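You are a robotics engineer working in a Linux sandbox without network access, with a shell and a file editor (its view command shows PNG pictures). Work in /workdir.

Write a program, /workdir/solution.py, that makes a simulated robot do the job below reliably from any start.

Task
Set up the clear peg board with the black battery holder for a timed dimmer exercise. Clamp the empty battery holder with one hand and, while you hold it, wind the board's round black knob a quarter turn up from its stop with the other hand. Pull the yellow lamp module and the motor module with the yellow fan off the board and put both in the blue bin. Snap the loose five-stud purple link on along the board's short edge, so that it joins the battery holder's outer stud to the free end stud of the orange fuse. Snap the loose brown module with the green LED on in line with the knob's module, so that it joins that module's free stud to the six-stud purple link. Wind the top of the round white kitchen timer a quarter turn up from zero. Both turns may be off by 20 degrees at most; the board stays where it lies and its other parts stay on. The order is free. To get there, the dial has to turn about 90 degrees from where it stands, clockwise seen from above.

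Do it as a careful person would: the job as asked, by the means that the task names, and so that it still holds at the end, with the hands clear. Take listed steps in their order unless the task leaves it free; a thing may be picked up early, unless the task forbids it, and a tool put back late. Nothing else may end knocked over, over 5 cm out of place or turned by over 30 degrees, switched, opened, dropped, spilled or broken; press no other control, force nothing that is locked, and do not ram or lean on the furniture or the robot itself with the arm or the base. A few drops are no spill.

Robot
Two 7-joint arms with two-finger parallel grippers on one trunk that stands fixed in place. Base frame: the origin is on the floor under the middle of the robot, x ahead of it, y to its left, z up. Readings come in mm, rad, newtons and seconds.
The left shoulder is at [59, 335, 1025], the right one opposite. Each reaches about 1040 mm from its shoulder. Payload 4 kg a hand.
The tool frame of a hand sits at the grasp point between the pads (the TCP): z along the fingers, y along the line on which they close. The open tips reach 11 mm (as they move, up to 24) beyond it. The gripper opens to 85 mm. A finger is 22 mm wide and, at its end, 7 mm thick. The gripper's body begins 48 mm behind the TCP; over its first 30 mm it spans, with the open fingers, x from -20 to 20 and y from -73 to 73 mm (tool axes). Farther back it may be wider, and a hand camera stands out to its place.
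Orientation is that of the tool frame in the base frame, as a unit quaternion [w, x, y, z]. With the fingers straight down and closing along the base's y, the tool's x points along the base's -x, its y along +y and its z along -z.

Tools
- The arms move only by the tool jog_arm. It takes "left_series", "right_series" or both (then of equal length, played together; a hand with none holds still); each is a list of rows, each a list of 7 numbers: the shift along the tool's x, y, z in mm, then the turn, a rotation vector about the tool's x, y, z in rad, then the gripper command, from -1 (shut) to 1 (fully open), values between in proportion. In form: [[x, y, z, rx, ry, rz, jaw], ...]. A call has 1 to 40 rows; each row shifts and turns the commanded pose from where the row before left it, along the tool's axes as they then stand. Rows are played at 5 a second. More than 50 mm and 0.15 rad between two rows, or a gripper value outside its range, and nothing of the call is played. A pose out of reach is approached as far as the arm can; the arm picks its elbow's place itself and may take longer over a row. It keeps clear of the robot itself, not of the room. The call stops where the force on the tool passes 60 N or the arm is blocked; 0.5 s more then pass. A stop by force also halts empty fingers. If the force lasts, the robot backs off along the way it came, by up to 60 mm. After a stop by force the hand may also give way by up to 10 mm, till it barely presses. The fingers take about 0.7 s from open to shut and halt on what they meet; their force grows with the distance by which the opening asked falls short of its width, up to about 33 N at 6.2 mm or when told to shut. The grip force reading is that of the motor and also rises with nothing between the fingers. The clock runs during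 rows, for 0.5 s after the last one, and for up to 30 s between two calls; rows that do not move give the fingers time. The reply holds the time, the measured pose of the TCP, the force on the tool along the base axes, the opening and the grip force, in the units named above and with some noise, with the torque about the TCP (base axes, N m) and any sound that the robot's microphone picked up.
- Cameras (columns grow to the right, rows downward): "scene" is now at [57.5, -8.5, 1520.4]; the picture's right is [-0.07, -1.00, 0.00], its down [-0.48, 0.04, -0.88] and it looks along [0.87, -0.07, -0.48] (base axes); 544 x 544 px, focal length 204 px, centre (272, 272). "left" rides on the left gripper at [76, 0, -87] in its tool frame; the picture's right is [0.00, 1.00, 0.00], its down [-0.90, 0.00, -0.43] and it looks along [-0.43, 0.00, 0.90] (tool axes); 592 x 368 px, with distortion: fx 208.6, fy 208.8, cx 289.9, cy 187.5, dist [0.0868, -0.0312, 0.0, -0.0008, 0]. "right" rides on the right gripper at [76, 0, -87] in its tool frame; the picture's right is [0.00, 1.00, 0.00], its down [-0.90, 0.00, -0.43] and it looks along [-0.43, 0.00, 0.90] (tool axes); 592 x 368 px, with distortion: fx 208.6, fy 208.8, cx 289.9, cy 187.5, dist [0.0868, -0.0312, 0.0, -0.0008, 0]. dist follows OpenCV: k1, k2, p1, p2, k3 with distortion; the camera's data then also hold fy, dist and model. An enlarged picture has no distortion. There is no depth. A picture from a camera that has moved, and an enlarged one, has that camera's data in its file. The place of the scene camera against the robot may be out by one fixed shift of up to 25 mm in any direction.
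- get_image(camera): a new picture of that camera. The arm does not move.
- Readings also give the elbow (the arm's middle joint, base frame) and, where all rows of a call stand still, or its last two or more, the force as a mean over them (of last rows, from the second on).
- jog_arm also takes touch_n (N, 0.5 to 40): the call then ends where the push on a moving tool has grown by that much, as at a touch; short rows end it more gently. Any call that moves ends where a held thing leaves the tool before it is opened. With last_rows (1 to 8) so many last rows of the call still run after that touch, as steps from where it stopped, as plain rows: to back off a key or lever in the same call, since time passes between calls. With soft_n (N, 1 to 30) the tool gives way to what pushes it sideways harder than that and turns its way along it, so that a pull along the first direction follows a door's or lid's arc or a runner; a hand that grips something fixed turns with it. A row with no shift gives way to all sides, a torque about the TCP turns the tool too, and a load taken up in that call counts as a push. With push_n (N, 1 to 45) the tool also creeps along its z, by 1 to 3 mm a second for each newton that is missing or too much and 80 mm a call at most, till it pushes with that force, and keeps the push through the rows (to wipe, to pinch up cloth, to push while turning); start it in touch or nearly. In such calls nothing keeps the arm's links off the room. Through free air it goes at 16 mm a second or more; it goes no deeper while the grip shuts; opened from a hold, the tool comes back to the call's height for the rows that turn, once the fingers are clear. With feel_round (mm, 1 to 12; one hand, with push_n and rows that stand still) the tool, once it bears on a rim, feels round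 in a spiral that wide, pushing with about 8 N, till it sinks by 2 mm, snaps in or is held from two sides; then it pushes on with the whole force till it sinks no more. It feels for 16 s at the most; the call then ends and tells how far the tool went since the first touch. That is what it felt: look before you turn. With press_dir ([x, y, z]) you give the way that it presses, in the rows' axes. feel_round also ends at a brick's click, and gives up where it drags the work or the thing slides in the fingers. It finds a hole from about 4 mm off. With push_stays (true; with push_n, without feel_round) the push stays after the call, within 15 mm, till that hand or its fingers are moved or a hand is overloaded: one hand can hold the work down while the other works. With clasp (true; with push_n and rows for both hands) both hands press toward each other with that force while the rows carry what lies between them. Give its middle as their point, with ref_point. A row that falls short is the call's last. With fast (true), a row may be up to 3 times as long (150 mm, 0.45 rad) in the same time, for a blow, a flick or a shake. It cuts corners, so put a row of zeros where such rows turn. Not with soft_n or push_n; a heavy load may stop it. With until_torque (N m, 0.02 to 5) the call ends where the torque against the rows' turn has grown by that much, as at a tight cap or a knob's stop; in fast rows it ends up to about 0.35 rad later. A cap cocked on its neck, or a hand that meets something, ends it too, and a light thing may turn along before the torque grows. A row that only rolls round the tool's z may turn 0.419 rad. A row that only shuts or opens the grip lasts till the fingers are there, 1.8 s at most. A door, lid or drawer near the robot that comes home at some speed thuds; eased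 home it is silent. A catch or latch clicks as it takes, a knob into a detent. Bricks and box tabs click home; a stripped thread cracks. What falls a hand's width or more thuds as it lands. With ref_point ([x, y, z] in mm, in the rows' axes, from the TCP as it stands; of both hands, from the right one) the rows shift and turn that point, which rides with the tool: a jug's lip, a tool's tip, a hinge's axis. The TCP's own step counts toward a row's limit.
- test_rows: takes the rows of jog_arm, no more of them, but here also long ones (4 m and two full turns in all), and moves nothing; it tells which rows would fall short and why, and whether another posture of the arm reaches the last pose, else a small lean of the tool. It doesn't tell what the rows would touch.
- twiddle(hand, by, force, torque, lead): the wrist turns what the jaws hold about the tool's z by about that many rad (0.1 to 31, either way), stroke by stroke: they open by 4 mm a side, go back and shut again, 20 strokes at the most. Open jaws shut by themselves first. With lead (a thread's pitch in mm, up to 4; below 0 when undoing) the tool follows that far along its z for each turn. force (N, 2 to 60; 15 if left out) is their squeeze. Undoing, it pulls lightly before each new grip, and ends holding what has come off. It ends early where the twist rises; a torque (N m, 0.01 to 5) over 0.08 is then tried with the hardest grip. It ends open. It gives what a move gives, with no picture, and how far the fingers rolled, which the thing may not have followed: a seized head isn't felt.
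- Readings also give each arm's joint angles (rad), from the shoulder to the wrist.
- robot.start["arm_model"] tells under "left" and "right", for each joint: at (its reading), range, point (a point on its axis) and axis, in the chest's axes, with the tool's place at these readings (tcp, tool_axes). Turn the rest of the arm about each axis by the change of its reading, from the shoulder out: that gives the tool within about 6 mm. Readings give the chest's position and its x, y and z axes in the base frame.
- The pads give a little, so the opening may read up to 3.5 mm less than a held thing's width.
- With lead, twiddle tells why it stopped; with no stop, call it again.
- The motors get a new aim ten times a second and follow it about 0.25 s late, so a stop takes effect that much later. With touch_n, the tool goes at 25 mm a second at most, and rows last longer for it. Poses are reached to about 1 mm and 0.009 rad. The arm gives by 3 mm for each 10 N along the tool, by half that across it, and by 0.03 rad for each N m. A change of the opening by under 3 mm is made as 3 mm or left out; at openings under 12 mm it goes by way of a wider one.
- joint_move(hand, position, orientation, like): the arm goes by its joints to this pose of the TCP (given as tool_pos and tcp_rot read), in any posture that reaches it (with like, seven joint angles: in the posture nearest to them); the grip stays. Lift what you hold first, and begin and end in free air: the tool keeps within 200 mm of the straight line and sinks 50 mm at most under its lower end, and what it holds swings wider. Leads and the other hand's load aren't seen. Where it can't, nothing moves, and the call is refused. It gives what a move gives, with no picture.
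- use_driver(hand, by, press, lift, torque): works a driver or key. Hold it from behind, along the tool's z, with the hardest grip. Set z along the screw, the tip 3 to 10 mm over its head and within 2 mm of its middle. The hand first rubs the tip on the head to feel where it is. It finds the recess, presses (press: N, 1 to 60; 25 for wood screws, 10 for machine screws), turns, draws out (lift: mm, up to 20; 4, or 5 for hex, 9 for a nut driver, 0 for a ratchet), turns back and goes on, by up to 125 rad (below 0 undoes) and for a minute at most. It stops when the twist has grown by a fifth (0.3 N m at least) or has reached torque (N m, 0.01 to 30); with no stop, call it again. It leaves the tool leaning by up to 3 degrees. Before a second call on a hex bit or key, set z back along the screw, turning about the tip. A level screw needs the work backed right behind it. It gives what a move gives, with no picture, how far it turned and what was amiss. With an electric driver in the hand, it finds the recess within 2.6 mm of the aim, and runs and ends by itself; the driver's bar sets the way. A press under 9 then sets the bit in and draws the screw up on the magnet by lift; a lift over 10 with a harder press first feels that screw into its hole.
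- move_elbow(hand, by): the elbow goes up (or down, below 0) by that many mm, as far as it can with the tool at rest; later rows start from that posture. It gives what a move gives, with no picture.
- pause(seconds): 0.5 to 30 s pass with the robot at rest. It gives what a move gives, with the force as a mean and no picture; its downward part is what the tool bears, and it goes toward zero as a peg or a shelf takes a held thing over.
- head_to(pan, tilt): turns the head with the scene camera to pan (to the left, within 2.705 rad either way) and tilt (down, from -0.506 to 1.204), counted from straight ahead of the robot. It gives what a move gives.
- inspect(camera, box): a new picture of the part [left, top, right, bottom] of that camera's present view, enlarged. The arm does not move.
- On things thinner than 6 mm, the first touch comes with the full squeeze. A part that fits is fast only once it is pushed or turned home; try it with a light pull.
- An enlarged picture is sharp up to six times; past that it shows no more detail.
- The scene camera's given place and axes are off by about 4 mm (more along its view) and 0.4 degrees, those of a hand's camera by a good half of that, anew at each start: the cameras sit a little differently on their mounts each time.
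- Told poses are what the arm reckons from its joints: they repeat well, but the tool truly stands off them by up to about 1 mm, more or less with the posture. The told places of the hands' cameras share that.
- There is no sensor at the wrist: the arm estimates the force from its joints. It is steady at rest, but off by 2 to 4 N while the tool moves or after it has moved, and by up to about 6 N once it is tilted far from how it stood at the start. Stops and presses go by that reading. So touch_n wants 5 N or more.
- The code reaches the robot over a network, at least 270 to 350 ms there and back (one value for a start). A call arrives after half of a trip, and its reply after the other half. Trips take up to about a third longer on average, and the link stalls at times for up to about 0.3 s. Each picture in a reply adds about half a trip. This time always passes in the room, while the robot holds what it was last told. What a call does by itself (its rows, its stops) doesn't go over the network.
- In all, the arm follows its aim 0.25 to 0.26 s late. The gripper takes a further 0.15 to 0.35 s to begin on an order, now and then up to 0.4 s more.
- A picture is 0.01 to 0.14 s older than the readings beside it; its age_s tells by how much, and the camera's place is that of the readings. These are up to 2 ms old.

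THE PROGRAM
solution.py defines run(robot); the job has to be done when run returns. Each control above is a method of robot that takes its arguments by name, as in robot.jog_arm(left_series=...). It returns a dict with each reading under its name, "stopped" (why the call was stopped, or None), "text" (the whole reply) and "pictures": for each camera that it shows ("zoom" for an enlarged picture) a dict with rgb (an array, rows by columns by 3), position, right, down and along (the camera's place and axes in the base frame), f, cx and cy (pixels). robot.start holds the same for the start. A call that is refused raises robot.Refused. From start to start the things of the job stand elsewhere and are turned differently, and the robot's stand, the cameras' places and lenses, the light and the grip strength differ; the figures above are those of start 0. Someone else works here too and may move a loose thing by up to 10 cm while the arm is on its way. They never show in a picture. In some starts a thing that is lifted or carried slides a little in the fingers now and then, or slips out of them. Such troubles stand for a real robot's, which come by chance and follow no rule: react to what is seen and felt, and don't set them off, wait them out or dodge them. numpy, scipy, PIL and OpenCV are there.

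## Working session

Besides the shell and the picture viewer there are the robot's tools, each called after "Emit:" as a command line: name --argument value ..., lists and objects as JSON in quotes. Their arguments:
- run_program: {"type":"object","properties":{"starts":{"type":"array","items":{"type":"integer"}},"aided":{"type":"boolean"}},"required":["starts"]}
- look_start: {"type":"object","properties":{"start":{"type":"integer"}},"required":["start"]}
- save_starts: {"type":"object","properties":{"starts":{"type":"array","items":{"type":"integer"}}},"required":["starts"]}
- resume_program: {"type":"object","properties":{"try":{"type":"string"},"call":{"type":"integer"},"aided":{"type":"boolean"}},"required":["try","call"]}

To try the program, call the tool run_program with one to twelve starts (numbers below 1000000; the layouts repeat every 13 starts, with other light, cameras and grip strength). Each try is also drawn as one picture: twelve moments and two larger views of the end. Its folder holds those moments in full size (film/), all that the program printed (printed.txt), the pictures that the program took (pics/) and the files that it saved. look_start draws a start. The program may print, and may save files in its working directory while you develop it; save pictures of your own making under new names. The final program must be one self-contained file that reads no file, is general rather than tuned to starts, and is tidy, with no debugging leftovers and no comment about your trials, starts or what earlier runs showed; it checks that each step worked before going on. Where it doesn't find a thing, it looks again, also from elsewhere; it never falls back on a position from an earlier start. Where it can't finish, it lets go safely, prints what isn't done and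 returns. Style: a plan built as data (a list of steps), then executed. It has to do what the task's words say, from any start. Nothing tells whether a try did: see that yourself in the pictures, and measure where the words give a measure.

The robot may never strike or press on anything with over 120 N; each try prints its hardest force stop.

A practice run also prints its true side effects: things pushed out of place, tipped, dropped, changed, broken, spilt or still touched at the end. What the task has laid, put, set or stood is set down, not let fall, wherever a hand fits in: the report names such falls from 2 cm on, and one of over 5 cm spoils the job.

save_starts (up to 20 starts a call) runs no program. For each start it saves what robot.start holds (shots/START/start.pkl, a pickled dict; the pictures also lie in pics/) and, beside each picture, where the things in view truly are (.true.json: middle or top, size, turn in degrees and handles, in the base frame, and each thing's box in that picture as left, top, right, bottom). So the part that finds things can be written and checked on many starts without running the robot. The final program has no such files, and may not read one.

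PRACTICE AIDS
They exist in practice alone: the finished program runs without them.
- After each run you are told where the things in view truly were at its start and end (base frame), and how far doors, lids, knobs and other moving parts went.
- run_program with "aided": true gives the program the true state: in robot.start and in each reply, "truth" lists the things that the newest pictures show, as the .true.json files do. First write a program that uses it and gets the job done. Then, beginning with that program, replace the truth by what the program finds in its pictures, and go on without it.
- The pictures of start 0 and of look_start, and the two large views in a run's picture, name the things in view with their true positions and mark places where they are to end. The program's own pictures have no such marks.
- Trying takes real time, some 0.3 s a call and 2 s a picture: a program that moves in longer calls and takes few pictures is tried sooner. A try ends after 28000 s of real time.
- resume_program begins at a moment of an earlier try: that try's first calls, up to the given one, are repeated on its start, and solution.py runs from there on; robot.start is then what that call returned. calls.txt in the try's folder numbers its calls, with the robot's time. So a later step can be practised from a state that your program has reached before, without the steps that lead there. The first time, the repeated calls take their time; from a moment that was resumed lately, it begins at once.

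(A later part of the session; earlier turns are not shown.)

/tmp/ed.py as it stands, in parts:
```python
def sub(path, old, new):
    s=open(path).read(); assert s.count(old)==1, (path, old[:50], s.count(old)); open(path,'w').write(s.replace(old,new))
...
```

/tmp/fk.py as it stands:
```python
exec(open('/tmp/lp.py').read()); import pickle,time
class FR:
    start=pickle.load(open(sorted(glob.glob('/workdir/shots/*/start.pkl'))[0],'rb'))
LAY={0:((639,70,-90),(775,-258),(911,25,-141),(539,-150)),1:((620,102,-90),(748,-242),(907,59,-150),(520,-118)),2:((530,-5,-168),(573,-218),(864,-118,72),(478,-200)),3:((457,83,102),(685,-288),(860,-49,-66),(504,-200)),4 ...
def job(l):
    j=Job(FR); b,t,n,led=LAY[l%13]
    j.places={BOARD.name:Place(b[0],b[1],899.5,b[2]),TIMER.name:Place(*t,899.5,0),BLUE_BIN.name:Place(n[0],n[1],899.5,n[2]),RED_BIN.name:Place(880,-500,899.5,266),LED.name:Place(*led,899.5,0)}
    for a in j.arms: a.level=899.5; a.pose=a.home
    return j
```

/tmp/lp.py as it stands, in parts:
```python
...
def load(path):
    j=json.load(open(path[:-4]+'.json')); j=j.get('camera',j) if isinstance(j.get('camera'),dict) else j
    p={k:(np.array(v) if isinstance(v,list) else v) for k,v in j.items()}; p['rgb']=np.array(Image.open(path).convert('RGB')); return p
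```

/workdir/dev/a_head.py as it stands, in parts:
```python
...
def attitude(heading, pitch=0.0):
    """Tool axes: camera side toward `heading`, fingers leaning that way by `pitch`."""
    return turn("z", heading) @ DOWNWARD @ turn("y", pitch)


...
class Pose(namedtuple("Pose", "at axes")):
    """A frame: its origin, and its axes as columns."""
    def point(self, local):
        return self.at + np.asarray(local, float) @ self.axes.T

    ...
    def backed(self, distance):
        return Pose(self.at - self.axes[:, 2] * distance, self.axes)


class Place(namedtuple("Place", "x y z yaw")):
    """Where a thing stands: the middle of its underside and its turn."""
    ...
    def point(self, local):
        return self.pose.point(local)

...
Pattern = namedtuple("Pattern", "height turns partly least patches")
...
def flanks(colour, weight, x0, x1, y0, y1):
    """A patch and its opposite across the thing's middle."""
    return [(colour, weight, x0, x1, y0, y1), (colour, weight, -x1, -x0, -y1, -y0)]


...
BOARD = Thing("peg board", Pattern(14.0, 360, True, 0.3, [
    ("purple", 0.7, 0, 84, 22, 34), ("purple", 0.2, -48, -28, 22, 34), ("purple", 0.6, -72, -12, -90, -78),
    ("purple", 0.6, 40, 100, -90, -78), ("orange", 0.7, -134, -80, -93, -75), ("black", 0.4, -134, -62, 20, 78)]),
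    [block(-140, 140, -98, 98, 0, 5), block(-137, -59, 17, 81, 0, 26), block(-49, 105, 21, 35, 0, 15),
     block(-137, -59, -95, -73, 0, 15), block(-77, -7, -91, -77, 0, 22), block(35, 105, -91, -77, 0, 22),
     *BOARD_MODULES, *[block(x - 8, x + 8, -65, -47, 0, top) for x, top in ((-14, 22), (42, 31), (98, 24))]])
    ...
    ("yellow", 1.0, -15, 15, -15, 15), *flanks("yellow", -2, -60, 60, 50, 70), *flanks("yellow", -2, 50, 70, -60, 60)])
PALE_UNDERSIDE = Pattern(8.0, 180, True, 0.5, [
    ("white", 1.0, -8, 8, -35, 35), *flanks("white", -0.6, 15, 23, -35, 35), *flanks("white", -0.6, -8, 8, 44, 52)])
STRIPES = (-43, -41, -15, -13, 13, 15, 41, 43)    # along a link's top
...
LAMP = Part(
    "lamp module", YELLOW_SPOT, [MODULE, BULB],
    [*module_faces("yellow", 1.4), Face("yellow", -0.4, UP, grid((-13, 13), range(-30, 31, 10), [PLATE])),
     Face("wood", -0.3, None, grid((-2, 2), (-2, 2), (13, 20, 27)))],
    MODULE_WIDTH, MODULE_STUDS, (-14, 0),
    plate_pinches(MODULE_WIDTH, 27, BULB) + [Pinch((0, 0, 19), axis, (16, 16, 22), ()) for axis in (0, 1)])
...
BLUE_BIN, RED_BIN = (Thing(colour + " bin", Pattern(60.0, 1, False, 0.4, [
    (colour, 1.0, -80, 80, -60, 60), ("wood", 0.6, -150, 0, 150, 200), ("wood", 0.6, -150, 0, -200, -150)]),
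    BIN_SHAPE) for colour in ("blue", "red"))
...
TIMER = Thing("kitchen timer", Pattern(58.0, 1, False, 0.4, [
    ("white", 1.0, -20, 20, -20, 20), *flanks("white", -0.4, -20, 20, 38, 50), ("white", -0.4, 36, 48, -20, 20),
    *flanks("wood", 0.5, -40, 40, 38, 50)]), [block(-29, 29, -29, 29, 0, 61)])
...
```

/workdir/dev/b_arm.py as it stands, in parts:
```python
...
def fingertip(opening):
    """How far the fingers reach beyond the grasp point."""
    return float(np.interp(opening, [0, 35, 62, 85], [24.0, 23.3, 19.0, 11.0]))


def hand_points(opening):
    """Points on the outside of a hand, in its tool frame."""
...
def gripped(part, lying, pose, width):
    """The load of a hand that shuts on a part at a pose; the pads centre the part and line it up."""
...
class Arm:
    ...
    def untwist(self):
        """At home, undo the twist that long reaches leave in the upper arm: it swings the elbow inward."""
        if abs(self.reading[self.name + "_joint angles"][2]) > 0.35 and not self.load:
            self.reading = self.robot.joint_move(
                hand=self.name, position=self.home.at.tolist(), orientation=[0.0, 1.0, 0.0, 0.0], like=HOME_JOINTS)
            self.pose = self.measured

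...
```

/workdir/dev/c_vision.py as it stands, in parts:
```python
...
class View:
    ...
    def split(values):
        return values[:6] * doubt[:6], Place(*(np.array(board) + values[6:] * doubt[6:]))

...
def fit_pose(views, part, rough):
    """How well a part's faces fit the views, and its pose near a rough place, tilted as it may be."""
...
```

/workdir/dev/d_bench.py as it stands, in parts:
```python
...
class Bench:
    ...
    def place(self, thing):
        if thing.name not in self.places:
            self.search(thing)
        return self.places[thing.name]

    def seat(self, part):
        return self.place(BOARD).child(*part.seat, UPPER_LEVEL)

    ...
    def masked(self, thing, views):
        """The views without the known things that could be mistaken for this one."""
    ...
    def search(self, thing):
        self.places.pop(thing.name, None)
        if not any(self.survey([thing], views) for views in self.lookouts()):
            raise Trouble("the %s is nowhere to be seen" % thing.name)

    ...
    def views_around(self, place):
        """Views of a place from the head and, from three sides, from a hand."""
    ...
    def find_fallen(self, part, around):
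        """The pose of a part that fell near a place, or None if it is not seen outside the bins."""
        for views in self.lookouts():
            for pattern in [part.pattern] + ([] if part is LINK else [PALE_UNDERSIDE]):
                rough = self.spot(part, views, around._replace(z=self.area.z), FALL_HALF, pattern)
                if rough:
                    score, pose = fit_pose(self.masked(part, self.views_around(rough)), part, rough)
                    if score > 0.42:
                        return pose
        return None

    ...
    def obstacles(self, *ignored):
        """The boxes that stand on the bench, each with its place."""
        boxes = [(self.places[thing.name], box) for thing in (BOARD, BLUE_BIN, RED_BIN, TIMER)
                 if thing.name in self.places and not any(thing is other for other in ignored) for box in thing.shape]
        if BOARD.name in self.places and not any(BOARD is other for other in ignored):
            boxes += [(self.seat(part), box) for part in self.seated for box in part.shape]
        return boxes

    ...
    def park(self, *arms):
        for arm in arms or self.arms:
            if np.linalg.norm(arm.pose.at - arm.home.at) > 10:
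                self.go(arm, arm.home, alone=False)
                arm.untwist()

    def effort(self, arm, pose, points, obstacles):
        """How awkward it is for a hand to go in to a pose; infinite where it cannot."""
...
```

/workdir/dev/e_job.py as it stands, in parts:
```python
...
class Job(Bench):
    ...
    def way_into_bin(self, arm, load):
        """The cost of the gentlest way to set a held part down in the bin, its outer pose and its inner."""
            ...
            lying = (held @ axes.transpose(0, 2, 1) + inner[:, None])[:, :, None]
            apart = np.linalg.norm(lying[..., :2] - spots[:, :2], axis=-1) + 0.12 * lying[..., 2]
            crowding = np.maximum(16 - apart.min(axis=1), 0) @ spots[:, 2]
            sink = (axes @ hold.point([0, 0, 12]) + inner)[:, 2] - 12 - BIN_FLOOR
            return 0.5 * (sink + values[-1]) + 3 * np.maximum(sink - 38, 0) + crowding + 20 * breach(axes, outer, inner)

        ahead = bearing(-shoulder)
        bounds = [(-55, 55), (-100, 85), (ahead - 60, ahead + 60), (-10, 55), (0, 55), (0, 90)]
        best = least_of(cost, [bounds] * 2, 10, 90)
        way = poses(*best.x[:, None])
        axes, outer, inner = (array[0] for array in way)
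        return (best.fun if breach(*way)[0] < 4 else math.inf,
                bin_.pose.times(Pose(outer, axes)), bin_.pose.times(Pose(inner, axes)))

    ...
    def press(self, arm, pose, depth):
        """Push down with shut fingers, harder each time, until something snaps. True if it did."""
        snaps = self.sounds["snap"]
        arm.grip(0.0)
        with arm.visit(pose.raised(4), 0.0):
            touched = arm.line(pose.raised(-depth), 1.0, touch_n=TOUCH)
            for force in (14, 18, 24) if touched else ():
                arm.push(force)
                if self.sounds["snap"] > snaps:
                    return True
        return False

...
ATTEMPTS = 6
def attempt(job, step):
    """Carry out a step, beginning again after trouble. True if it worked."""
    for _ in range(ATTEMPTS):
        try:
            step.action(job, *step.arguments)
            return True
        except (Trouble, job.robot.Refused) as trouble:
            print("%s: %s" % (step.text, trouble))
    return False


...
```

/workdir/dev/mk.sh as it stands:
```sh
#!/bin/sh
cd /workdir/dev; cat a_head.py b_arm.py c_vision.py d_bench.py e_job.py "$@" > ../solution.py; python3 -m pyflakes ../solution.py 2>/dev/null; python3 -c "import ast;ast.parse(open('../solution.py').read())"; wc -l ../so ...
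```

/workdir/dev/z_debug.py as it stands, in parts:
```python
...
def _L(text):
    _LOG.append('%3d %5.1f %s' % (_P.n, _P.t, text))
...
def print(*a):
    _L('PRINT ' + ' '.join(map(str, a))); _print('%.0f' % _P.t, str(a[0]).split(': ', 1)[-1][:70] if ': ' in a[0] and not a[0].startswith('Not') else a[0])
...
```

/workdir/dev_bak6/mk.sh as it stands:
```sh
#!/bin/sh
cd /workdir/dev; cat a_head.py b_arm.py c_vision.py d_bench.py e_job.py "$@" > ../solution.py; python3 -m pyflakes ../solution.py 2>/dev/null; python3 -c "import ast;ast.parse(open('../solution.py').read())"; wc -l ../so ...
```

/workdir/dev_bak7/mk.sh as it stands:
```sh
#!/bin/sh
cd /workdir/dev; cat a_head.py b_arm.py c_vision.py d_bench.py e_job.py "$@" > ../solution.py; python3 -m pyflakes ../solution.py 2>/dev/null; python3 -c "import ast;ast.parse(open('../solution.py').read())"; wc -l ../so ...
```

```bash
cd /workdir/runs; sed -n '/put the lamp/,/put the fan/p' 064_start3003/log.txt | cut -c1-170 | grep -v "^ 5[2-7]"; python3 - <<'E'
import re,glob,collections
c=collections.Counter()
for f in sorted(glob.glob('0[456]*_start*/log.txt')):
    step=''
    for l in open(f):
        if '==' in l: step=l.split('== ')[1][:16]
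        m=re.search(r"push_n': (14|18|24)\}",l)
        if m and step.startswith('snap'):
            if 'snap' in l: c[step,m.group(1)]+=1
            elif m.group(1)=='24': c[step,'none']+=1
print(sorted(c.items()))
E
```

```text
 49  88.0 == put the lamp module in the blue bin 
 50 102.8   jog l n=21  p=[ 806.2   64.9 1106.3] F=[ 0.7 -0.5 -0.9] w=0.0 g=21 q7=-0.05 sw=0.11  
 51 102.8 MEASURE l blue bin ok [911.5  23.5 899.7 219. ] truth None
 51 102.8 WAY_INTO_BIN ('left', 14.3, array([891.2,  88.3, 987.2]))
 51 102.8 WAY_INTO_BIN ('left', 13.6, array([891.2,  83.8, 980.9]))
 51 102.8 WAY_INTO_BIN ('left', 30.0, array([895.5,  78.4, 980.6]))
 51 102.8 WAY_INTO_BIN ('left', 96.9, array([891.,  73., 989.]))
 51 102.8 WAY_INTO_BIN ('right', 40.2, array([ 843.9,   85.2, 1000.9]))
 51 102.8 WAY_INTO_BIN ('right', 68.2, array([ 853.9,   88.1, 1003.4]))
 51 102.8 WAY_INTO_BIN ('right', 162.5, array([ 865.8,   90.9, 1007.9]))
 58 126.5   jog l n=3  p=[585.2  83.2 985.7] F=[ 1.2 -0.8 -0.2] w=22.3 g=29 q7=2.16 sw=0.35  
 58 126.5 WAY_INTO_BIN ('left', 20.2, array([885.2,  79.1, 987.5]))
 59 128.9   jog l n=2  p=[639.6  84.1 986.2] F=[ 1.3  0.6 -0.2] w=22.3 g=29 q7=2.25 sw=0.40  
 60 135.2   jog l n=27  p=[ 830.2   89.7 1118.2] F=[0.2 1.2 1.3] w=22.3 g=28 q7=-0.13 sw=0.15  
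 61 135.2 MEASURE l blue bin ok [912.   24.  899.7 219. ] truth None
 62 141.7   jog l n=26 {'touch_n': 8.0} p=[ 877.9   79.4 1003. ] F=[ 0.   0.  -0.3] w=22.3 g=28 q7=-0.14 sw=0.15  
 63 144.1   jog l n=7 {'touch_n': 5.0} p=[883.9  77.6 984.4] F=[ 0.6 -1.  -0.6] w=22.3 g=29 q7=-0.14 sw=0.16  
 64 145.6   jog l n=2  p=[883.9  77.7 984.8] F=[ 1.  -1.  -0.4] w=31.2 g=0 q7=-0.14 sw=0.16  
 65 149.2   jog l n=13  p=[ 830.    87.8 1118.4] F=[0.8 1.2 0.2] w=31.2 g=0 q7=-0.14 sw=0.16  
 66 154.3   jog l n=21  p=[ 301.6  472.6 1179.3] F=[ 1.  -0.9  0.7] w=31.2 g=0 q7=0.52 sw=0.05  
 72 154.3 == put the fan module in the blue bin 
[(('snap on the LED ', '18'), 43), (('snap on the LED ', '24'), 13), (('snap on the LED ', 'none'), 1), (('snap on the five', '14'), 26), (('snap on the five', '18'), 30), (('snap on the five', 'none'), 4)]
```

```bash
cd /workdir/dev; cat /tmp/ed.py /tmp/lp.py; cat > /tmp/e6.py <<'E'
exec(open('/tmp/ed.py').read())
sub('a_head.py','''PALE_UNDERSIDE = Pattern(8.0, 180, True, 0.5, [
    ("white", 1.0, -8, 8, -35, 35), *flanks("white", -0.6, 15, 23, -35, 35), *flanks("white", -0.6, -8, 8, 44, 52)])''',
'''PALE_UNDERSIDE = Pattern(8.0, 180, False, 0.5, [
    ("white", 1.0, -8, 8, -35, 35), *flanks("white", -0.6, 15, 23, -35, 35), *flanks("white", -0.6, -8, 8, 44, 52),
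    *flanks("wood", 0.4, 15, 23, -35, 35), *flanks("wood", 0.2, -8, 8, 44, 52)])''')
sub('b_arm.py','''> 0.35 and not self.load:''','''> 0.35:''')
sub('b_arm.py','''undo the twist that long reaches leave in the upper arm: it swings the elbow inward.''','''undo the twist that reaches leave in the upper arm: it takes the shoulder toward its end.''')
sub('d_bench.py','''                if rough:
                    score, pose = fit_pose(self.masked(part, self.views_around(rough)), part, rough)
                    if score > 0.42:
                        return pose
''','''                close = self.views_around(rough) if rough else []
                if len(close) >= 3:
                    score, pose = fit_pose(self.masked(part, close), part, rough)
                    if score > 0.42:
                        return pose
''')
sub('e_job.py','(14, 18, 24) if','(14, 18, 24, 30) if')
sub('e_job.py','''    """Carry out a step, beginning again after trouble. True if it worked."""
    for _ in range(ATTEMPTS):
        try:
''','''    """Carry out a step; after trouble, begin it again with the arms at home. True if it worked."""
    for again in range(ATTEMPTS):
        try:
            if again:
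                job.park()
''')
E
python3 /tmp/e6.py; ./mk.sh; cat > /tmp/q40.py <<'E'
exec(open('/tmp/fk.py').read())
for l in (0,1,8,12,6):
  j=job(l); arm=j.arms[0]; seat=j.seat(LAMP); out=[]
  rng=np.random.default_rng(1)
  t=time.time()
  for k in range(8):
    lean=-22; end=1 if l!=8 else 1
    res=[]
    for end in (1,-1):
        pose=Pose(seat.point([0,27.0*end,1.5+0.16*22]),attitude(seat.yaw+90*end,lean)).backed(fingertip(22.6))
        res.append((j.effort(arm,pose,hand_points(32),j.obstacles(BOARD)),pose))
    pose=min(res,key=first)[1]
    pose=Pose(pose.at+rng.normal(0,0.5,3),pose.axes)
    out.append(round(j.way_into_bin(arm,gripped(LAMP,seat.pose,pose,22.4))[0],1))
  print(l,out,'%.1f s each'%((time.time()-t)/8))
E
python3 /tmp/q40.py
```

```text
def sub(path, old, new):
    s=open(path).read(); assert s.count(old)==1, (path, old[:50], s.count(old)); open(path,'w').write(s.replace(old,new))
def between(path, a, b, new):
    s=open(path).read(); i=s.index(a); j=s.index(b,i); open(path,'w').write(s[:i]+new+s[j:])
import sys,json,glob,builtins
from PIL import Image
for f in ('a_head','b_arm','c_vision','d_bench','e_job'): exec(open('/workdir/dev/%s.py'%f).read())
np.set_printoptions(precision=1,suppress=True,linewidth=180)
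def load(path):
    j=json.load(open(path[:-4]+'.json')); j=j.get('camera',j) if isinstance(j.get('camera'),dict) else j
    p={k:(np.array(v) if isinstance(v,list) else v) for k,v in j.items()}; p['rgb']=np.array(Image.open(path).convert('RGB')); return p
1786 ../solution.py
0 [np.float64(13.6), np.float64(13.7), np.float64(13.6), np.float64(13.6), np.float64(13.6), np.float64(13.6), np.float64(13.6), np.float64(13.6)] 0.4 s each
1 [np.float64(13.4), np.float64(13.5), np.float64(13.5), np.float64(13.4), np.float64(13.4), np.float64(13.4), np.float64(13.5), np.float64(13.4)] 0.3 s each
8 [np.float64(14.4), np.float64(13.9), np.float64(14.0), np.float64(14.3), np.float64(14.2), np.float64(14.6), np.float64(14.0), np.float64(13.9)] 0.4 s each
12 [np.float64(13.6), np.float64(13.7), np.float64(13.6), np.float64(13.6), np.float64(13.6), np.float64(13.6), np.float64(13.8), np.float64(13.6)] 0.4 s each
6 [np.float64(16.7), np.float64(16.0), np.float64(16.4), np.float64(16.7), np.float64(16.6), np.float64(17.1), np.float64(25.3), np.float64(16.3)] 0.4 s each
```

```bash
cd /workdir/dev; sed -i 's/least_of(cost, \[bounds\] \* 2, 10, 90)/least_of(cost, [bounds] * 4, 10, 90)/' e_job.py; sed -i 's/for thing in (BOARD, BLUE_BIN, RED_BIN, TIMER)$/for thing in (BOARD, BLUE_BIN, RED_BIN, TIMER, LAMP, FAN)/' d_bench.py; grep -n "LAMP, FAN)" d_bench.py; cd ../runs; python3 - <<'E'
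import re,glob
import numpy as np
n=0
for f in sorted(glob.glob('0[456]*_start*/log.txt')):
    t=open(f).read(); sv=[l for l in t.splitlines() if 'SURVEY' in l and 'five-stud' in l]
    if not sv: continue
    n+=1
    for name in ('five-stud link','LED module','kitchen timer','blue bin'):
        m=re.search(name+r"': array\(\[(.*?)\]",sv[0]); k=re.search(r'MEASURE . '+name+r' (\w+) \[(.*?)\]',t)
        if m and k:
            a=np.array([float(x) for x in m.group(1).split(',')]); b=np.array([float(x) for x in k.group(2).split()])
            d=np.hypot(*(a-b)[:2])
            if d>8 or k.group(1)!='ok': print(f[:-8],name,k.group(1),a,b)
        elif k: print(f[:-8],name,'not surveyed')
print(n)
E
```

```text
240:        boxes = [(self.places[thing.name], box) for thing in (BOARD, BLUE_BIN, RED_BIN, TIMER, LAMP, FAN)
050_start39 blue bin ok [920.   22.5 899.9 219. ] [911.   25.5 899.3 219. ]
050_start42 LED module FAILED [ 503.  -198.   899.4    0. ] [ 503.  -198.   899.4    0. ]
050_start42 kitchen timer FAILED [ 677.  -282.   899.4    0. ] [ 677.  -282.   899.4    0. ]
050_start43 kitchen timer FAILED [ 740.  -390.   899.1    0. ] [ 740.  -390.   899.1    0. ]
050_start44 kitchen timer ok [ 849.5 -124.5  899.6    0. ] [ 856.5 -120.   899.6    0. ]
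051_start45 LED module not surveyed
051_start46 kitchen timer ok [ 591.5 -360.   899.3    0. ] [ 599.  -367.   899.3    0. ]
051_start47 blue bin ok [920.    0.  898.9 291. ] [911.5   1.  898.9 292.5]
051_start48 blue bin ok [837.  -56.5 899.8  30.8] [829.  -54.5 899.8  30.2]
052_start130007 kitchen timer ok [ 594.5 -358.5  899.3    0. ] [ 599.  -367.5  899.3    0. ]
052_start20011 kitchen timer ok [ 740.  -390.   899.2    0. ] [ 747.  -394.5  899.2    0. ]
052_start3571 kitchen timer ok [606.5 -94.5 899.6   0. ] [614.  -91.  899.4   0. ]
052_start3571 blue bin ok [837.  -59.  899.6  30.2] [829.  -56.  899.6  30.5]
052_start500321 kitchen timer FAILED [ 678.5 -282.   899.4    0. ] [ 678.5 -282.   899.4    0. ]
052_start64422 kitchen timer ok [ 593.  -357.   899.5    0. ] [ 599.  -366.   899.5    0. ]
053_start0 blue bin ok [920.   26.  899.5 219.5] [912.   23.  899.8 218.8]
053_start9 blue bin ok [839.5 -55.  900.1  31. ] [829.5 -54.5 900.1  30.8]
054_start1 LED module not surveyed
054_start10 LED module not surveyed
055_start237 kitchen timer ok [ 678.5 -282.   899.4    0. ] [ 685.5 -288.5  899.4    0. ]
055_start3571 kitchen timer FAILED [606.5 -96.  899.4   0. ] [606.5 -96.  899.4   0. ]
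055_start3571 blue bin ok [837.  -57.5 899.4  30. ] [829.  -56.5 899.4  30.8]
057_start2002 five-stud link ok [662.  277.5 899.5   0. ] [ 6.699e+02  2.788e+02  8.996e+02 -2.000e-01]
057_start3571 kitchen timer FAILED [606.5 -96.  899.3   0. ] [606.5 -96.  899.3   0. ]
059_start2009 kitchen timer ok [ 591.5 -357.   899.6    0. ] [ 598.  -367.   899.6    0. ]
059_start2012 LED module FAILED [470.  -57.  899.3   1.5] [470.  -57.  899.3   1.5]
059_start3571 kitchen timer FAILED [606.5 -94.5 899.4   0. ] [606.5 -94.5 899.4   0. ]
061_start2015 blue bin ok [922.   24.5 899.6 219. ] [913.   25.5 899.4 219. ]
061_start2018 blue bin ok [869.  -46.  899.5 292.5] [861.  -48.  899.5 294. ]
062_start2015 blue bin ok [920.5  24.  899.4 220. ] [912.5  25.5 899.6 219. ]
064_start3003 blue bin ok [920.5  25.5 899.8 219.5] [911.5  23.5 899.7 219. ]
064_start3007 kitchen timer ok [ 740.  -388.5  899.5    0. ] [ 746.  -394.5  899.5    0. ]
064_start3010 kitchen timer ok [ 588.5 -358.5  899.6    0. ] [ 597.  -367.   899.6    0. ]
064_start3012 blue bin ok [836.5 -58.  898.2  30.5] [829.5 -54.  898.2  30.5]
064_start3013 LED module FAILED [471.5 -57.  899.4   0. ] [471.5 -57.  899.4   0. ]
064_start3013 blue bin ok [804.5 188.5 899.4 356.2] [796.5 186.5 899.4 355.8]
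81
```

```bash
cd /workdir/dev; cat > y_move.py <<'E'


# ---- experiment: spoil a belief just before a hand sets out
_MOVED = set()
def _spoil(name, thing_of):
    f = getattr(Job, name)
    def g(self, *a):
        thing = thing_of(*a); key = name, thing.name, getattr(a[0], 'load', None) and a[0].load.part.name if a else 0
        if key not in _MOVED:
            _MOVED.add(key)
            rng = np.random.default_rng(int(self.robot.start['pictures']['scene']['rgb'].astype(int).sum()) + len(_MOVED))
            p = self.place(thing); angle, size = rng.uniform(0, 6.28), rng.uniform(50, 100)
            self.places[thing.name] = Place(p.x + size * math.cos(angle), p.y + size * math.sin(angle), p.z, p.yaw + (0 if thing is TIMER else rng.uniform(-20, 20)))
            _L('SPOIL %s %s -> %s' % (thing.name, np.array(p), np.array(self.places[thing.name])))
        return f(self, *a)
    setattr(Job, name, g)
_spoil('pick_up', lambda part, then: part)
_spoil('turn_dial', lambda angle: TIMER)
_spoil('lower_into_bin', lambda arm: BLUE_BIN)
_spoil('two_hand_poses', lambda: BOARD)
E
./mk.sh z_debug.py y_move.py
```

```text
1878 ../solution.py
```

Emit:
run_program --starts '[3008,3002,3005,3010,3012,3013]'

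```text
start 3008: the program ran to its end; ended at 591 s after 262 calls; force stops 0; side effects: none; picture: runs/066_start3008/film.png
truly, at the start (base frame, mm): battery holder middle [404.0, 57.0, 915.0], turned 78.0 degrees; dimmer knob middle [536.0, 172.0, 924.0], turned to 0.0 degrees (shut 0.0, open 270.0); lamp module middle [469.0, 129.0, 928.0], turned 78.0 degrees; spares bin middle [817.0, 171.0, 962.0], turned 70.0 degrees; fan motor middle [493.0, 239.0, 929.0], turned 78.0 degrees; practice board middle [472.0, 143.0, 904.0], turned 78.0 degrees; dial middle [856.0, -119.0, 948.0], turned to 0.0 degrees (shut 0.0, open 355.0); fan middle [493.0, 239.0, 950.0], turned to -0.0 degrees (shut 0.0, open 360.0); six-stud link middle [451.0, 176.0, 910.0], turned 78.0 degrees; green led module middle [513.0, -200.0, 906.0], turned 0.0 degrees; fuse module middle [533.0, 29.0, 910.0], turned 78.0 degrees; medium link middle [545.0, 84.0, 917.0], turned 78.0 degrees; fan key middle [547.0, 227.0, 920.0], slid to -0.0 (shut 0.0, open 3.0); dimmer module middle [536.0, 172.0, 911.0], turned 78.0 degrees; push key module middle [547.0, 227.0, 911.0], turned 78.0 degrees; lamp switch module middle [524.0, 117.0, 910.0], turned 78.0 degrees
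truly, at the end (base frame, mm): battery holder middle [406.0, 57.0, 915.0], turned 78.0 degrees; dimmer knob middle [537.0, 172.0, 924.0], turned to 94.5 degrees (shut 0.0, open 270.0); lamp module middle [807.0, 184.0, 922.0], turned 119.0 degrees; spares bin middle [819.0, 170.0, 962.0], turned 70.0 degrees; fan motor middle [901.0, 175.0, 921.0], turned -70.0 degrees; practice board middle [474.0, 143.0, 904.0], turned 78.0 degrees; dial middle [857.0, -120.0, 948.0], turned to 92.1 degrees (shut 0.0, open 355.0); magnifying glass middle [448.0, 630.0, 909.0], turned -80.0 degrees; battery middle [563.0, -442.0, 911.0], turned -4.0 degrees; battery middle [579.0, -404.0, 911.0], turned 2.0 degrees; battery tray middle [571.0, -385.0, 910.0], turned 0.0 degrees; microfibre cloth middle [504.0, -666.0, 903.0], its own corners [[333.0, -502.0, 903.0], [342.0, -826.0, 904.0], [665.0, -823.0, 903.0], [656.0, -500.0, 905.0]], 100% lying open; battery middle [578.0, -366.0, 911.0], turned 2.0 degrees; battery middle [569.0, -328.0, 911.0], turned 0.0 degrees; six-stud link middle [452.0, 176.0, 910.0], turned 78.0 degrees; green led module middle [483.0, 184.0, 918.0], turned -102.0 degrees
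truly, parts that move: dimmer knob turns from 0 (shut) to 270 (open) degrees: 0 at the start, 0 to 94.5 on the way, 94.5 at the end; dial turns from 0 (shut) to 355 (open) degrees: 0 at the start, 0 to 93.5 on the way, 92.1 at the end; fan turns from 0 (shut) to 360 (open) degrees: -0 at the start, -263.9 to -0 on the way, -263.9 at the end; fan key slides from 0 (shut) to 3 (open) mm: -0 at the start, -0 to -0 on the way, -0 at the end; lamp switch slides from 0 (shut) to 6 (open) mm: 0 at the start, 0 to 0 on the way, 0 at the end; front bay spring slides from 0 (shut) to 3 (open) mm: -0 at the start, -0 to -0 on the way, -0 at the end; back bay spring slides from 0 (shut) to 3 (open) mm: -0 at the start, -0 to -0 on the way, -0 at the end; left side bench drawer slides from 0 (shut) to 415 (open) mm: 0 at the start, 0 to 0 on the way, 0 at the end
229 the left arm fell short
344 no hand can get at the peg board
590 All steps are done.
sounds P@139 P@209 S@419 S@505

start 3002: the program ran to its end; ended at 618 s after 272 calls; force stops 0; side effects: none; picture: runs/066_start3002/film.png
truly, at the start (base frame, mm): battery holder middle [605.0, 118.0, 915.0], turned -90.0 degrees; dimmer knob middle [500.0, -22.0, 924.0], turned to 0.0 degrees (shut 0.0, open 270.0); lamp module middle [556.0, 34.0, 928.0], turned -90.0 degrees; spares bin middle [904.0, 152.0, 962.0], turned -39.0 degrees; fan motor middle [556.0, -78.0, 929.0], turned -90.0 degrees; practice board middle [556.0, 20.0, 904.0], turned -90.0 degrees; dial middle [712.0, -218.0, 948.0], turned to 0.0 degrees (shut 0.0, open 355.0); fuse module middle [472.0, 118.0, 910.0], turned -90.0 degrees; medium link middle [472.0, 62.0, 917.0], turned -90.0 degrees; green led module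 middle [456.0, -200.0, 906.0], turned 0.0 degrees; medium link middle [472.0, -50.0, 917.0], turned -90.0 degrees; fan key middle [500.0, -78.0, 920.0], slid to -0.0 (shut 0.0, open 3.0); lamp switch module middle [500.0, 34.0, 910.0], turned -90.0 degrees; fan middle [556.0, -78.0, 950.0], turned to -0.0 degrees (shut 0.0, open 360.0); push key module middle [500.0, -78.0, 911.0], turned -90.0 degrees; dimmer module middle [500.0, -22.0, 911.0], turned -90.0 degrees
truly, at the end (base frame, mm): battery holder middle [607.0, 117.0, 915.0], turned -90.0 degrees; dimmer knob middle [502.0, -23.0, 924.0], turned to 82.0 degrees (shut 0.0, open 270.0); lamp module middle [878.0, 138.0, 915.0], turned 133.0 degrees; spares bin middle [926.0, 194.0, 962.0], turned -33.0 degrees; fan motor middle [898.0, 135.0, 932.0], turned -120.0 degrees; practice board middle [558.0, 19.0, 904.0], turned -90.0 degrees; dial middle [714.0, -220.0, 948.0], turned to 90.8 degrees (shut 0.0, open 355.0); battery middle [506.0, -442.0, 911.0], turned -4.0 degrees; battery middle [522.0, -404.0, 911.0], turned 2.0 degrees; battery tray middle [514.0, -385.0, 910.0], turned 0.0 degrees; battery middle [521.0, -366.0, 911.0], turned 2.0 degrees; magnifying glass middle [498.0, 630.0, 909.0], turned -80.0 degrees; battery middle [512.0, -328.0, 911.0], turned 0.0 degrees; microfibre cloth middle [554.0, -666.0, 903.0], its own corners [[383.0, -502.0, 903.0], [392.0, -826.0, 904.0], [715.0, -823.0, 903.0], [706.0, -500.0, 905.0]], 100% lying open
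truly, parts that move: dimmer knob turns from 0 (shut) to 270 (open) degrees: 0 at the start, 0 to 82 on the way, 82 at the end; dial turns from 0 (shut) to 355 (open) degrees: 0 at the start, 0 to 92.1 on the way, 90.8 at the end; fan key slides from 0 (shut) to 3 (open) mm: -0 at the start, -0 to -0 on the way, -0 at the end; fan turns from 0 (shut) to 360 (open) degrees: -0 at the start, -2.4 to 0.4 on the way, -2.4 at the end; lamp switch slides from 0 (shut) to 6 (open) mm: 0 at the start, 0 to 0 on the way, 0 at the end; front bay spring slides from 0 (shut) to 3 (open) mm: -0 at the start, -0 to -0 on the way, -0 at the end; back bay spring slides from 0 (shut) to 3 (open) mm: -0 at the start, -0 to -0 on the way, -0 at the end; left side bench drawer slides from 0 (shut) to 415 (open) mm: 0 at the start, 0 to 0 on the way, 0 at the end
218 the fan module slipped out of the fingers
617 All steps are done.
sounds P@144 P@215 S@442 S@526

start 3005: the program ran to its end; ended at 582 s after 271 calls; force stops 0; side effects: none; picture: runs/066_start3005/film.png
truly, at the start (base frame, mm): battery holder middle [636.0, -31.0, 915.0], turned -168.0 degrees; dimmer knob middle [477.0, 41.0, 924.0], turned to 0.0 degrees (shut 0.0, open 270.0); lamp module middle [544.0, -2.0, 928.0], turned -168.0 degrees; spares bin middle [864.0, -118.0, 962.0], turned 72.0 degrees; fan motor middle [434.0, -26.0, 929.0], turned -168.0 degrees; practice board middle [530.0, -5.0, 904.0], turned -168.0 degrees; dial middle [573.0, -218.0, 948.0], turned to 0.0 degrees (shut 0.0, open 355.0); fan middle [434.0, -26.0, 950.0], turned to -0.0 degrees (shut 0.0, open 360.0); green led module middle [478.0, -200.0, 906.0], turned 0.0 degrees; medium link middle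 [444.0, 62.0, 917.0], turned -168.0 degrees; fan key middle [422.0, 29.0, 920.0], slid to -0.0 (shut 0.0, open 3.0); push key module middle [422.0, 29.0, 911.0], turned -168.0 degrees; dimmer module middle [477.0, 41.0, 911.0], turned -168.0 degrees; six-stud link middle [509.0, -38.0, 910.0], turned -168.0 degrees; kitchen timer middle [573.0, -218.0, 917.0], turned 151.0 degrees; medium link middle [553.0, 86.0, 917.0], turned -168.0 degrees
truly, at the end (base frame, mm): battery holder middle [636.0, -31.0, 915.0], turned -168.0 degrees; dimmer knob middle [477.0, 41.0, 924.0], turned to 91.8 degrees (shut 0.0, open 270.0); lamp module middle [859.0, -97.0, 920.0], turned 114.0 degrees; spares bin middle [864.0, -118.0, 962.0], turned 72.0 degrees; fan motor middle [857.0, -126.0, 935.0], turned -75.0 degrees; practice board middle [530.0, -5.0, 904.0], turned -168.0 degrees; dial middle [574.0, -218.0, 948.0], turned to 92.7 degrees (shut 0.0, open 355.0); battery middle [528.0, -442.0, 911.0], turned -4.0 degrees; magnifying glass middle [498.0, 630.0, 909.0], turned -80.0 degrees; battery middle [544.0, -404.0, 911.0], turned 2.0 degrees; battery tray middle [536.0, -385.0, 910.0], turned 0.0 degrees; battery middle [543.0, -366.0, 911.0], turned 2.0 degrees; battery middle [534.0, -328.0, 911.0], turned 0.0 degrees; microfibre cloth middle [554.0, -666.0, 903.0], its own corners [[383.0, -502.0, 903.0], [392.0, -826.0, 904.0], [715.0, -823.0, 903.0], [706.0, -500.0, 905.0]], 100% lying open
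truly, parts that move: dimmer knob turns from 0 (shut) to 270 (open) degrees: 0 at the start, 0 to 91.8 on the way, 91.8 at the end; dial turns from 0 (shut) to 355 (open) degrees: 0 at the start, 0 to 93.8 on the way, 92.7 at the end; fan turns from 0 (shut) to 360 (open) degrees: -0 at the start, -18.6 to -0 on the way, -18.6 at the end; fan key slides from 0 (shut) to 3 (open) mm: -0 at the start, -0 to -0 on the way, -0 at the end; lamp switch slides from 0 (shut) to 6 (open) mm: 0 at the start, 0 to 0 on the way, 0 at the end; front bay spring slides from 0 (shut) to 3 (open) mm: -0 at the start, -0 to -0 on the way, -0 at the end; back bay spring slides from 0 (shut) to 3 (open) mm: -0 at the start, -0 to -0 on the way, -0 at the end; left side bench drawer slides from 0 (shut) to 415 (open) mm: 0 at the start, 0 to 0 on the way, 0 at the end
582 All steps are done.
sounds P@129 P@200 P@295 S@376 S@432 S@495

start 3010: the program ran to its end; ended at 672 s after 300 calls; force stops 0; side effects: none; picture: runs/066_start3010/film.png
truly, at the start (base frame, mm): battery holder middle [555.0, 1.0, 915.0], turned 177.0 degrees; dimmer knob middle [419.0, 112.0, 924.0], turned to 0.0 degrees (shut 0.0, open 270.0); lamp module middle [473.0, 53.0, 928.0], turned 178.0 degrees; spares bin middle [781.0, -115.0, 962.0], turned 176.0 degrees; fan motor middle [361.0, 58.0, 929.0], turned 178.0 degrees; practice board middle [459.0, 54.0, 904.0], turned 178.0 degrees; dial middle [599.0, -367.0, 948.0], turned to 0.0 degrees (shut 0.0, open 355.0); fan middle [361.0, 58.0, 950.0], turned to -0.0 degrees (shut 0.0, open 360.0); fan key middle [364.0, 114.0, 920.0], slid to -0.0 (shut 0.0, open 3.0); medium link middle [393.0, 141.0, 917.0], turned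 178.0 degrees; push key module middle [364.0, 114.0, 911.0], turned 178.0 degrees; green led module middle [402.0, -150.0, 906.0], turned 0.0 degrees; dimmer module middle [419.0, 112.0, 911.0], turned 178.0 degrees; lamp switch module middle [475.0, 109.0, 910.0], turned 178.0 degrees; medium link middle [505.0, 136.0, 917.0], turned 178.0 degrees; six-stud link middle [430.0, 27.0, 910.0], turned 178.0 degrees
truly, at the end (base frame, mm): battery holder middle [553.0, 0.0, 915.0], turned 177.0 degrees; dimmer knob middle [419.0, 112.0, 924.0], turned to 92.8 degrees (shut 0.0, open 270.0); lamp module middle [803.0, -112.0, 920.0], turned -149.0 degrees; spares bin middle [781.0, -115.0, 962.0], turned 176.0 degrees; fan motor middle [819.0, -79.0, 921.0], turned -149.0 degrees; practice board middle [458.0, 54.0, 904.0], turned 177.0 degrees; dial middle [600.0, -366.0, 948.0], turned to 90.6 degrees (shut 0.0, open 355.0); battery middle [452.0, -392.0, 911.0], turned -4.0 degrees; battery middle [468.0, -354.0, 911.0], turned 2.0 degrees; battery tray middle [460.0, -335.0, 910.0], turned 0.0 degrees; battery middle [467.0, -316.0, 911.0], turned 2.0 degrees; magnifying glass middle [448.0, 680.0, 909.0], turned -80.0 degrees; battery middle [458.0, -278.0, 911.0], turned 0.0 degrees; microfibre cloth middle [504.0, -616.0, 903.0], its own corners [[333.0, -452.0, 903.0], [342.0, -776.0, 904.0], [665.0, -773.0, 903.0], [656.0, -450.0, 905.0]], 100% lying open; kitchen timer middle [600.0, -366.0, 917.0], turned -71.0 degrees; medium link middle [393.0, 142.0, 917.0], turned 177.0 degrees
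truly, parts that move: dimmer knob turns from 0 (shut) to 270 (open) degrees: 0 at the start, 0 to 92.9 on the way, 92.8 at the end; dial turns from 0 (shut) to 355 (open) degrees: 0 at the start, 0 to 91.8 on the way, 90.6 at the end; fan turns from 0 (shut) to 360 (open) degrees: -0 at the start, -0.2 to 3.5 on the way, 3.5 at the end; fan key slides from 0 (shut) to 3 (open) mm: -0 at the start, -0 to -0 on the way, -0 at the end; lamp switch slides from 0 (shut) to 6 (open) mm: 0 at the start, 0 to 0 on the way, 0 at the end; back bay spring slides from 0 (shut) to 3 (open) mm: -0 at the start, -0 to -0 on the way, -0 at the end; front bay spring slides from 0 (shut) to 3 (open) mm: -0 at the start, -0 to -0 on the way, -0 at the end; right side bench drawer slides from 0 (shut) to 415 (open) mm: 0 at the start, 0 to 0 on the way, 0 at the end
136 the lamp module slipped out of the fingers
264 the fan module slipped out of the fingers
672 All steps are done.
sounds P@133 P@263 PPP@393 S@430 S@444 S@465 S@521 S@581

start 3012: the program ran to its end; ended at 669 s after 304 calls; force stops 0; side effects: none; picture: runs/066_start3012/film.png
truly, at the start (base frame, mm): battery holder middle [580.0, 251.0, 915.0], turned -90.0 degrees; dimmer knob middle [476.0, 111.0, 924.0], turned to 0.0 degrees (shut 0.0, open 270.0); lamp module middle [532.0, 167.0, 928.0], turned -90.0 degrees; spares bin middle [829.0, -56.0, 962.0], turned 31.0 degrees; fan motor middle [533.0, 55.0, 929.0], turned -90.0 degrees; practice board middle [532.0, 153.0, 904.0], turned -90.0 degrees; dial middle [613.0, -91.0, 948.0], turned to 0.0 degrees (shut 0.0, open 355.0); medium link middle [448.0, 195.0, 917.0], turned -90.0 degrees; fuse module middle [447.0, 251.0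, 910.0], turned -90.0 degrees; green led module middle [520.0, -100.0, 906.0], turned 0.0 degrees; lamp switch module middle [476.0, 167.0, 910.0], turned -90.0 degrees; fan middle [533.0, 55.0, 950.0], turned to -0.0 degrees (shut 0.0, open 360.0); medium link middle [448.0, 83.0, 917.0], turned -90.0 degrees; fan key middle [477.0, 55.0, 920.0], slid to -0.0 (shut 0.0, open 3.0); dimmer module middle [476.0, 111.0, 911.0], turned -90.0 degrees; push key module middle [477.0, 55.0, 911.0], turned -90.0 degrees
truly, at the end (base frame, mm): battery holder middle [582.0, 252.0, 915.0], turned -89.0 degrees; dimmer knob middle [479.0, 111.0, 924.0], turned to 88.5 degrees (shut 0.0, open 270.0); lamp module middle [841.0, -31.0, 920.0], turned 114.0 degrees; spares bin middle [829.0, -56.0, 962.0], turned 31.0 degrees; fan motor middle [869.0, -77.0, 921.0], turned 88.0 degrees; practice board middle [534.0, 153.0, 904.0], turned -89.0 degrees; dial middle [614.0, -89.0, 948.0], turned to 89.5 degrees (shut 0.0, open 355.0); magnifying glass middle [498.0, 630.0, 909.0], turned -80.0 degrees; fuse module middle [449.0, 250.0, 910.0], turned -89.0 degrees; five-stud link middle [505.0, 279.0, 917.0], turned 91.0 degrees; battery middle [570.0, -342.0, 911.0], turned -4.0 degrees; medium link middle [450.0, 194.0, 917.0], turned -89.0 degrees; microfibre cloth middle [554.0, -666.0, 903.0], its own corners [[383.0, -502.0, 903.0], [392.0, -826.0, 904.0], [715.0, -823.0, 903.0], [706.0, -500.0, 905.0]], 100% lying open; battery middle [586.0, -304.0, 911.0], turned 2.0 degrees; battery tray middle [578.0, -285.0, 910.0], turned 0.0 degrees; battery middle [585.0, -266.0, 911.0], turned 2.0 degrees
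truly, parts that move: dimmer knob turns from 0 (shut) to 270 (open) degrees: 0 at the start, 0 to 88.6 on the way, 88.5 at the end; dial turns from 0 (shut) to 355 (open) degrees: 0 at the start, 0 to 90.7 on the way, 89.5 at the end; fan turns from 0 (shut) to 360 (open) degrees: -0 at the start, -23.3 to 1 on the way, -23.3 at the end; fan key slides from 0 (shut) to 3 (open) mm: -0 at the start, -0 to -0 on the way, -0 at the end; lamp switch slides from 0 (shut) to 6 (open) mm: 0 at the start, 0 to 0 on the way, 0 at the end; back bay spring slides from 0 (shut) to 3 (open) mm: -0 at the start, -0 to -0 on the way, -0 at the end; front bay spring slides from 0 (shut) to 3 (open) mm: -0 at the start, -0 to -0 on the way, -0 at the end; left side bench drawer slides from 0 (shut) to 415 (open) mm: 0 at the start, 0 to 0 on the way, 0 at the end
307 the knob stands at 43 degrees
668 All steps are done.
sounds P@134 P@203 P@288 S@376 S@496 S@583

start 3013: the program ran to its end; ended at 3427 s after 1553 calls; force stops 0; side effects: lamp was dropped, not set down; lamp module was let fall 12 cm into its place; picture: runs/066_start3013/film.png
truly, at the start (base frame, mm): battery holder middle [564.0, 70.0, 915.0], turned 159.0 degrees; dimmer knob middle [471.0, 218.0, 924.0], turned to 0.0 degrees (shut 0.0, open 270.0); lamp module middle [503.0, 146.0, 928.0], turned 159.0 degrees; spares bin middle [797.0, 186.0, 962.0], turned -4.0 degrees; fan motor middle [399.0, 187.0, 929.0], turned 159.0 degrees; practice board middle [490.0, 151.0, 904.0], turned 159.0 degrees; dial middle [815.0, 4.0, 948.0], turned to 0.0 degrees (shut 0.0, open 355.0); fan middle [399.0, 187.0, 950.0], turned to -0.0 degrees (shut 0.0, open 360.0); fan key middle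 [419.0, 239.0, 920.0], slid to -0.0 (shut 0.0, open 3.0); medium link middle [455.0, 255.0, 917.0], turned 159.0 degrees; push key module middle [419.0, 239.0, 911.0], turned 159.0 degrees; dimmer module middle [471.0, 218.0, 911.0], turned 159.0 degrees; six-stud link middle [454.0, 135.0, 910.0], turned 159.0 degrees; green led module middle [470.0, -57.0, 906.0], turned 0.0 degrees; lamp switch module middle [523.0, 198.0, 910.0], turned 159.0 degrees; medium link middle [560.0, 214.0, 917.0], turned 159.0 degrees
truly, at the end (base frame, mm): battery holder middle [580.0, 59.0, 915.0], turned 158.0 degrees; dimmer knob middle [490.0, 208.0, 924.0], turned to 87.5 degrees (shut 0.0, open 270.0); lamp module middle [674.0, 140.0, 909.0], turned -59.0 degrees; spares bin middle [797.0, 186.0, 962.0], turned -4.0 degrees; fan motor middle [801.0, 173.0, 932.0], turned -129.0 degrees; practice board middle [508.0, 141.0, 904.0], turned 158.0 degrees; dial middle [815.0, 4.0, 948.0], turned to 0.0 degrees (shut 0.0, open 355.0); magnifying glass middle [448.0, 630.0, 909.0], turned -80.0 degrees; fan key middle [438.0, 229.0, 920.0], slid to -0.0 (shut 0.0, open 3.0); battery middle [520.0, -299.0, 911.0], turned -4.0 degrees; push key module middle [438.0, 229.0, 911.0], turned 158.0 degrees; medium link middle [474.0, 245.0, 917.0], turned 158.0 degrees; microfibre cloth middle [504.0, -666.0, 903.0], its own corners [[333.0, -502.0, 903.0], [342.0, -826.0, 904.0], [665.0, -823.0, 903.0], [656.0, -500.0, 905.0]], 100% lying open; battery middle [536.0, -261.0, 911.0], turned 2.0 degrees; dimmer module middle [490.0, 208.0, 911.0], turned 158.0 degrees; battery tray middle [528.0, -242.0, 910.0], turned 0.0 degrees
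truly, parts that move: dimmer knob turns from 0 (shut) to 270 (open) degrees: 0 at the start, 0 to 87.9 on the way, 87.5 at the end; dial turns from 0 (shut) to 355 (open) degrees: 0 at the start, 0 to 0 on the way, 0 at the end; fan turns from 0 (shut) to 360 (open) degrees: -0 at the start, -380 to -0 on the way, -380 at the end; fan key slides from 0 (shut) to 3 (open) mm: -0 at the start, -0 to -0 on the way, -0 at the end; lamp switch slides from 0 (shut) to 6 (open) mm: 0 at the start, 0 to 0 on the way, -0 at the end; front bay spring slides from 0 (shut) to 3 (open) mm: -0 at the start, -0 to -0 on the way, -0 at the end; back bay spring slides from 0 (shut) to 3 (open) mm: -0 at the start, -0 to -0 on the way, -0 at the end; left side bench drawer slides from 0 (shut) to 415 (open) mm: 0 at the start, 0 to 0 on the way, 0 at the end
141 the lamp module slipped out of the fingers
451 the lamp module is nowhere to be seen
772 the lamp module is nowhere to be seen
1097 the lamp module is nowhere to be seen
1415 the lamp module is nowhere to be seen
1735 the lamp module is nowhere to be seen
1775 the fan module slipped out of the fingers
2096 a part was heard to come loose and does not snap back
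2253 a part was heard to come loose and does not snap back
2409 a part was heard to come loose and does not snap back
2561 a part was heard to come loose and does not snap back
2720 a part was heard to come loose and does not snap back
2876 a part was heard to come loose and does not snap back
2922 the five-stud link met something above its studs
3033 the LED module slipped out of the fingers
3394 a part was heard to come loose and does not snap back
3422 a part was heard to come loose and does not snap back
3427 a part was heard to come loose and does not snap back
3427 a part was heard to come loose and does not snap back
3427 a part was heard to come loose and does not snap back
3427 a part was heard to come loose and does not snap back
3427 no hand can get at the kitchen timer
3427 no hand can get at the kitchen timer
3427 no hand can get at the kitchen timer
3427 no hand can get at the kitchen timer
3427 no hand can get at the kitchen timer
3427 no hand can get at the kitchen timer
3427 Not done: put the lamp module in the blue bin; see that the board's own parts are fast; see that all parts are fast; wind the timer
sounds P@134 P@1770 P@1920 PP@1982 S@1990 S@2007 PP@2138 S@2146 S@2163 PP@2294 S@2303 S@2320 P@2448 PP@2450 S@2474 S@2493 PP@2761 S@2770 S@2787 S@2986 S@3165 P@3225
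```

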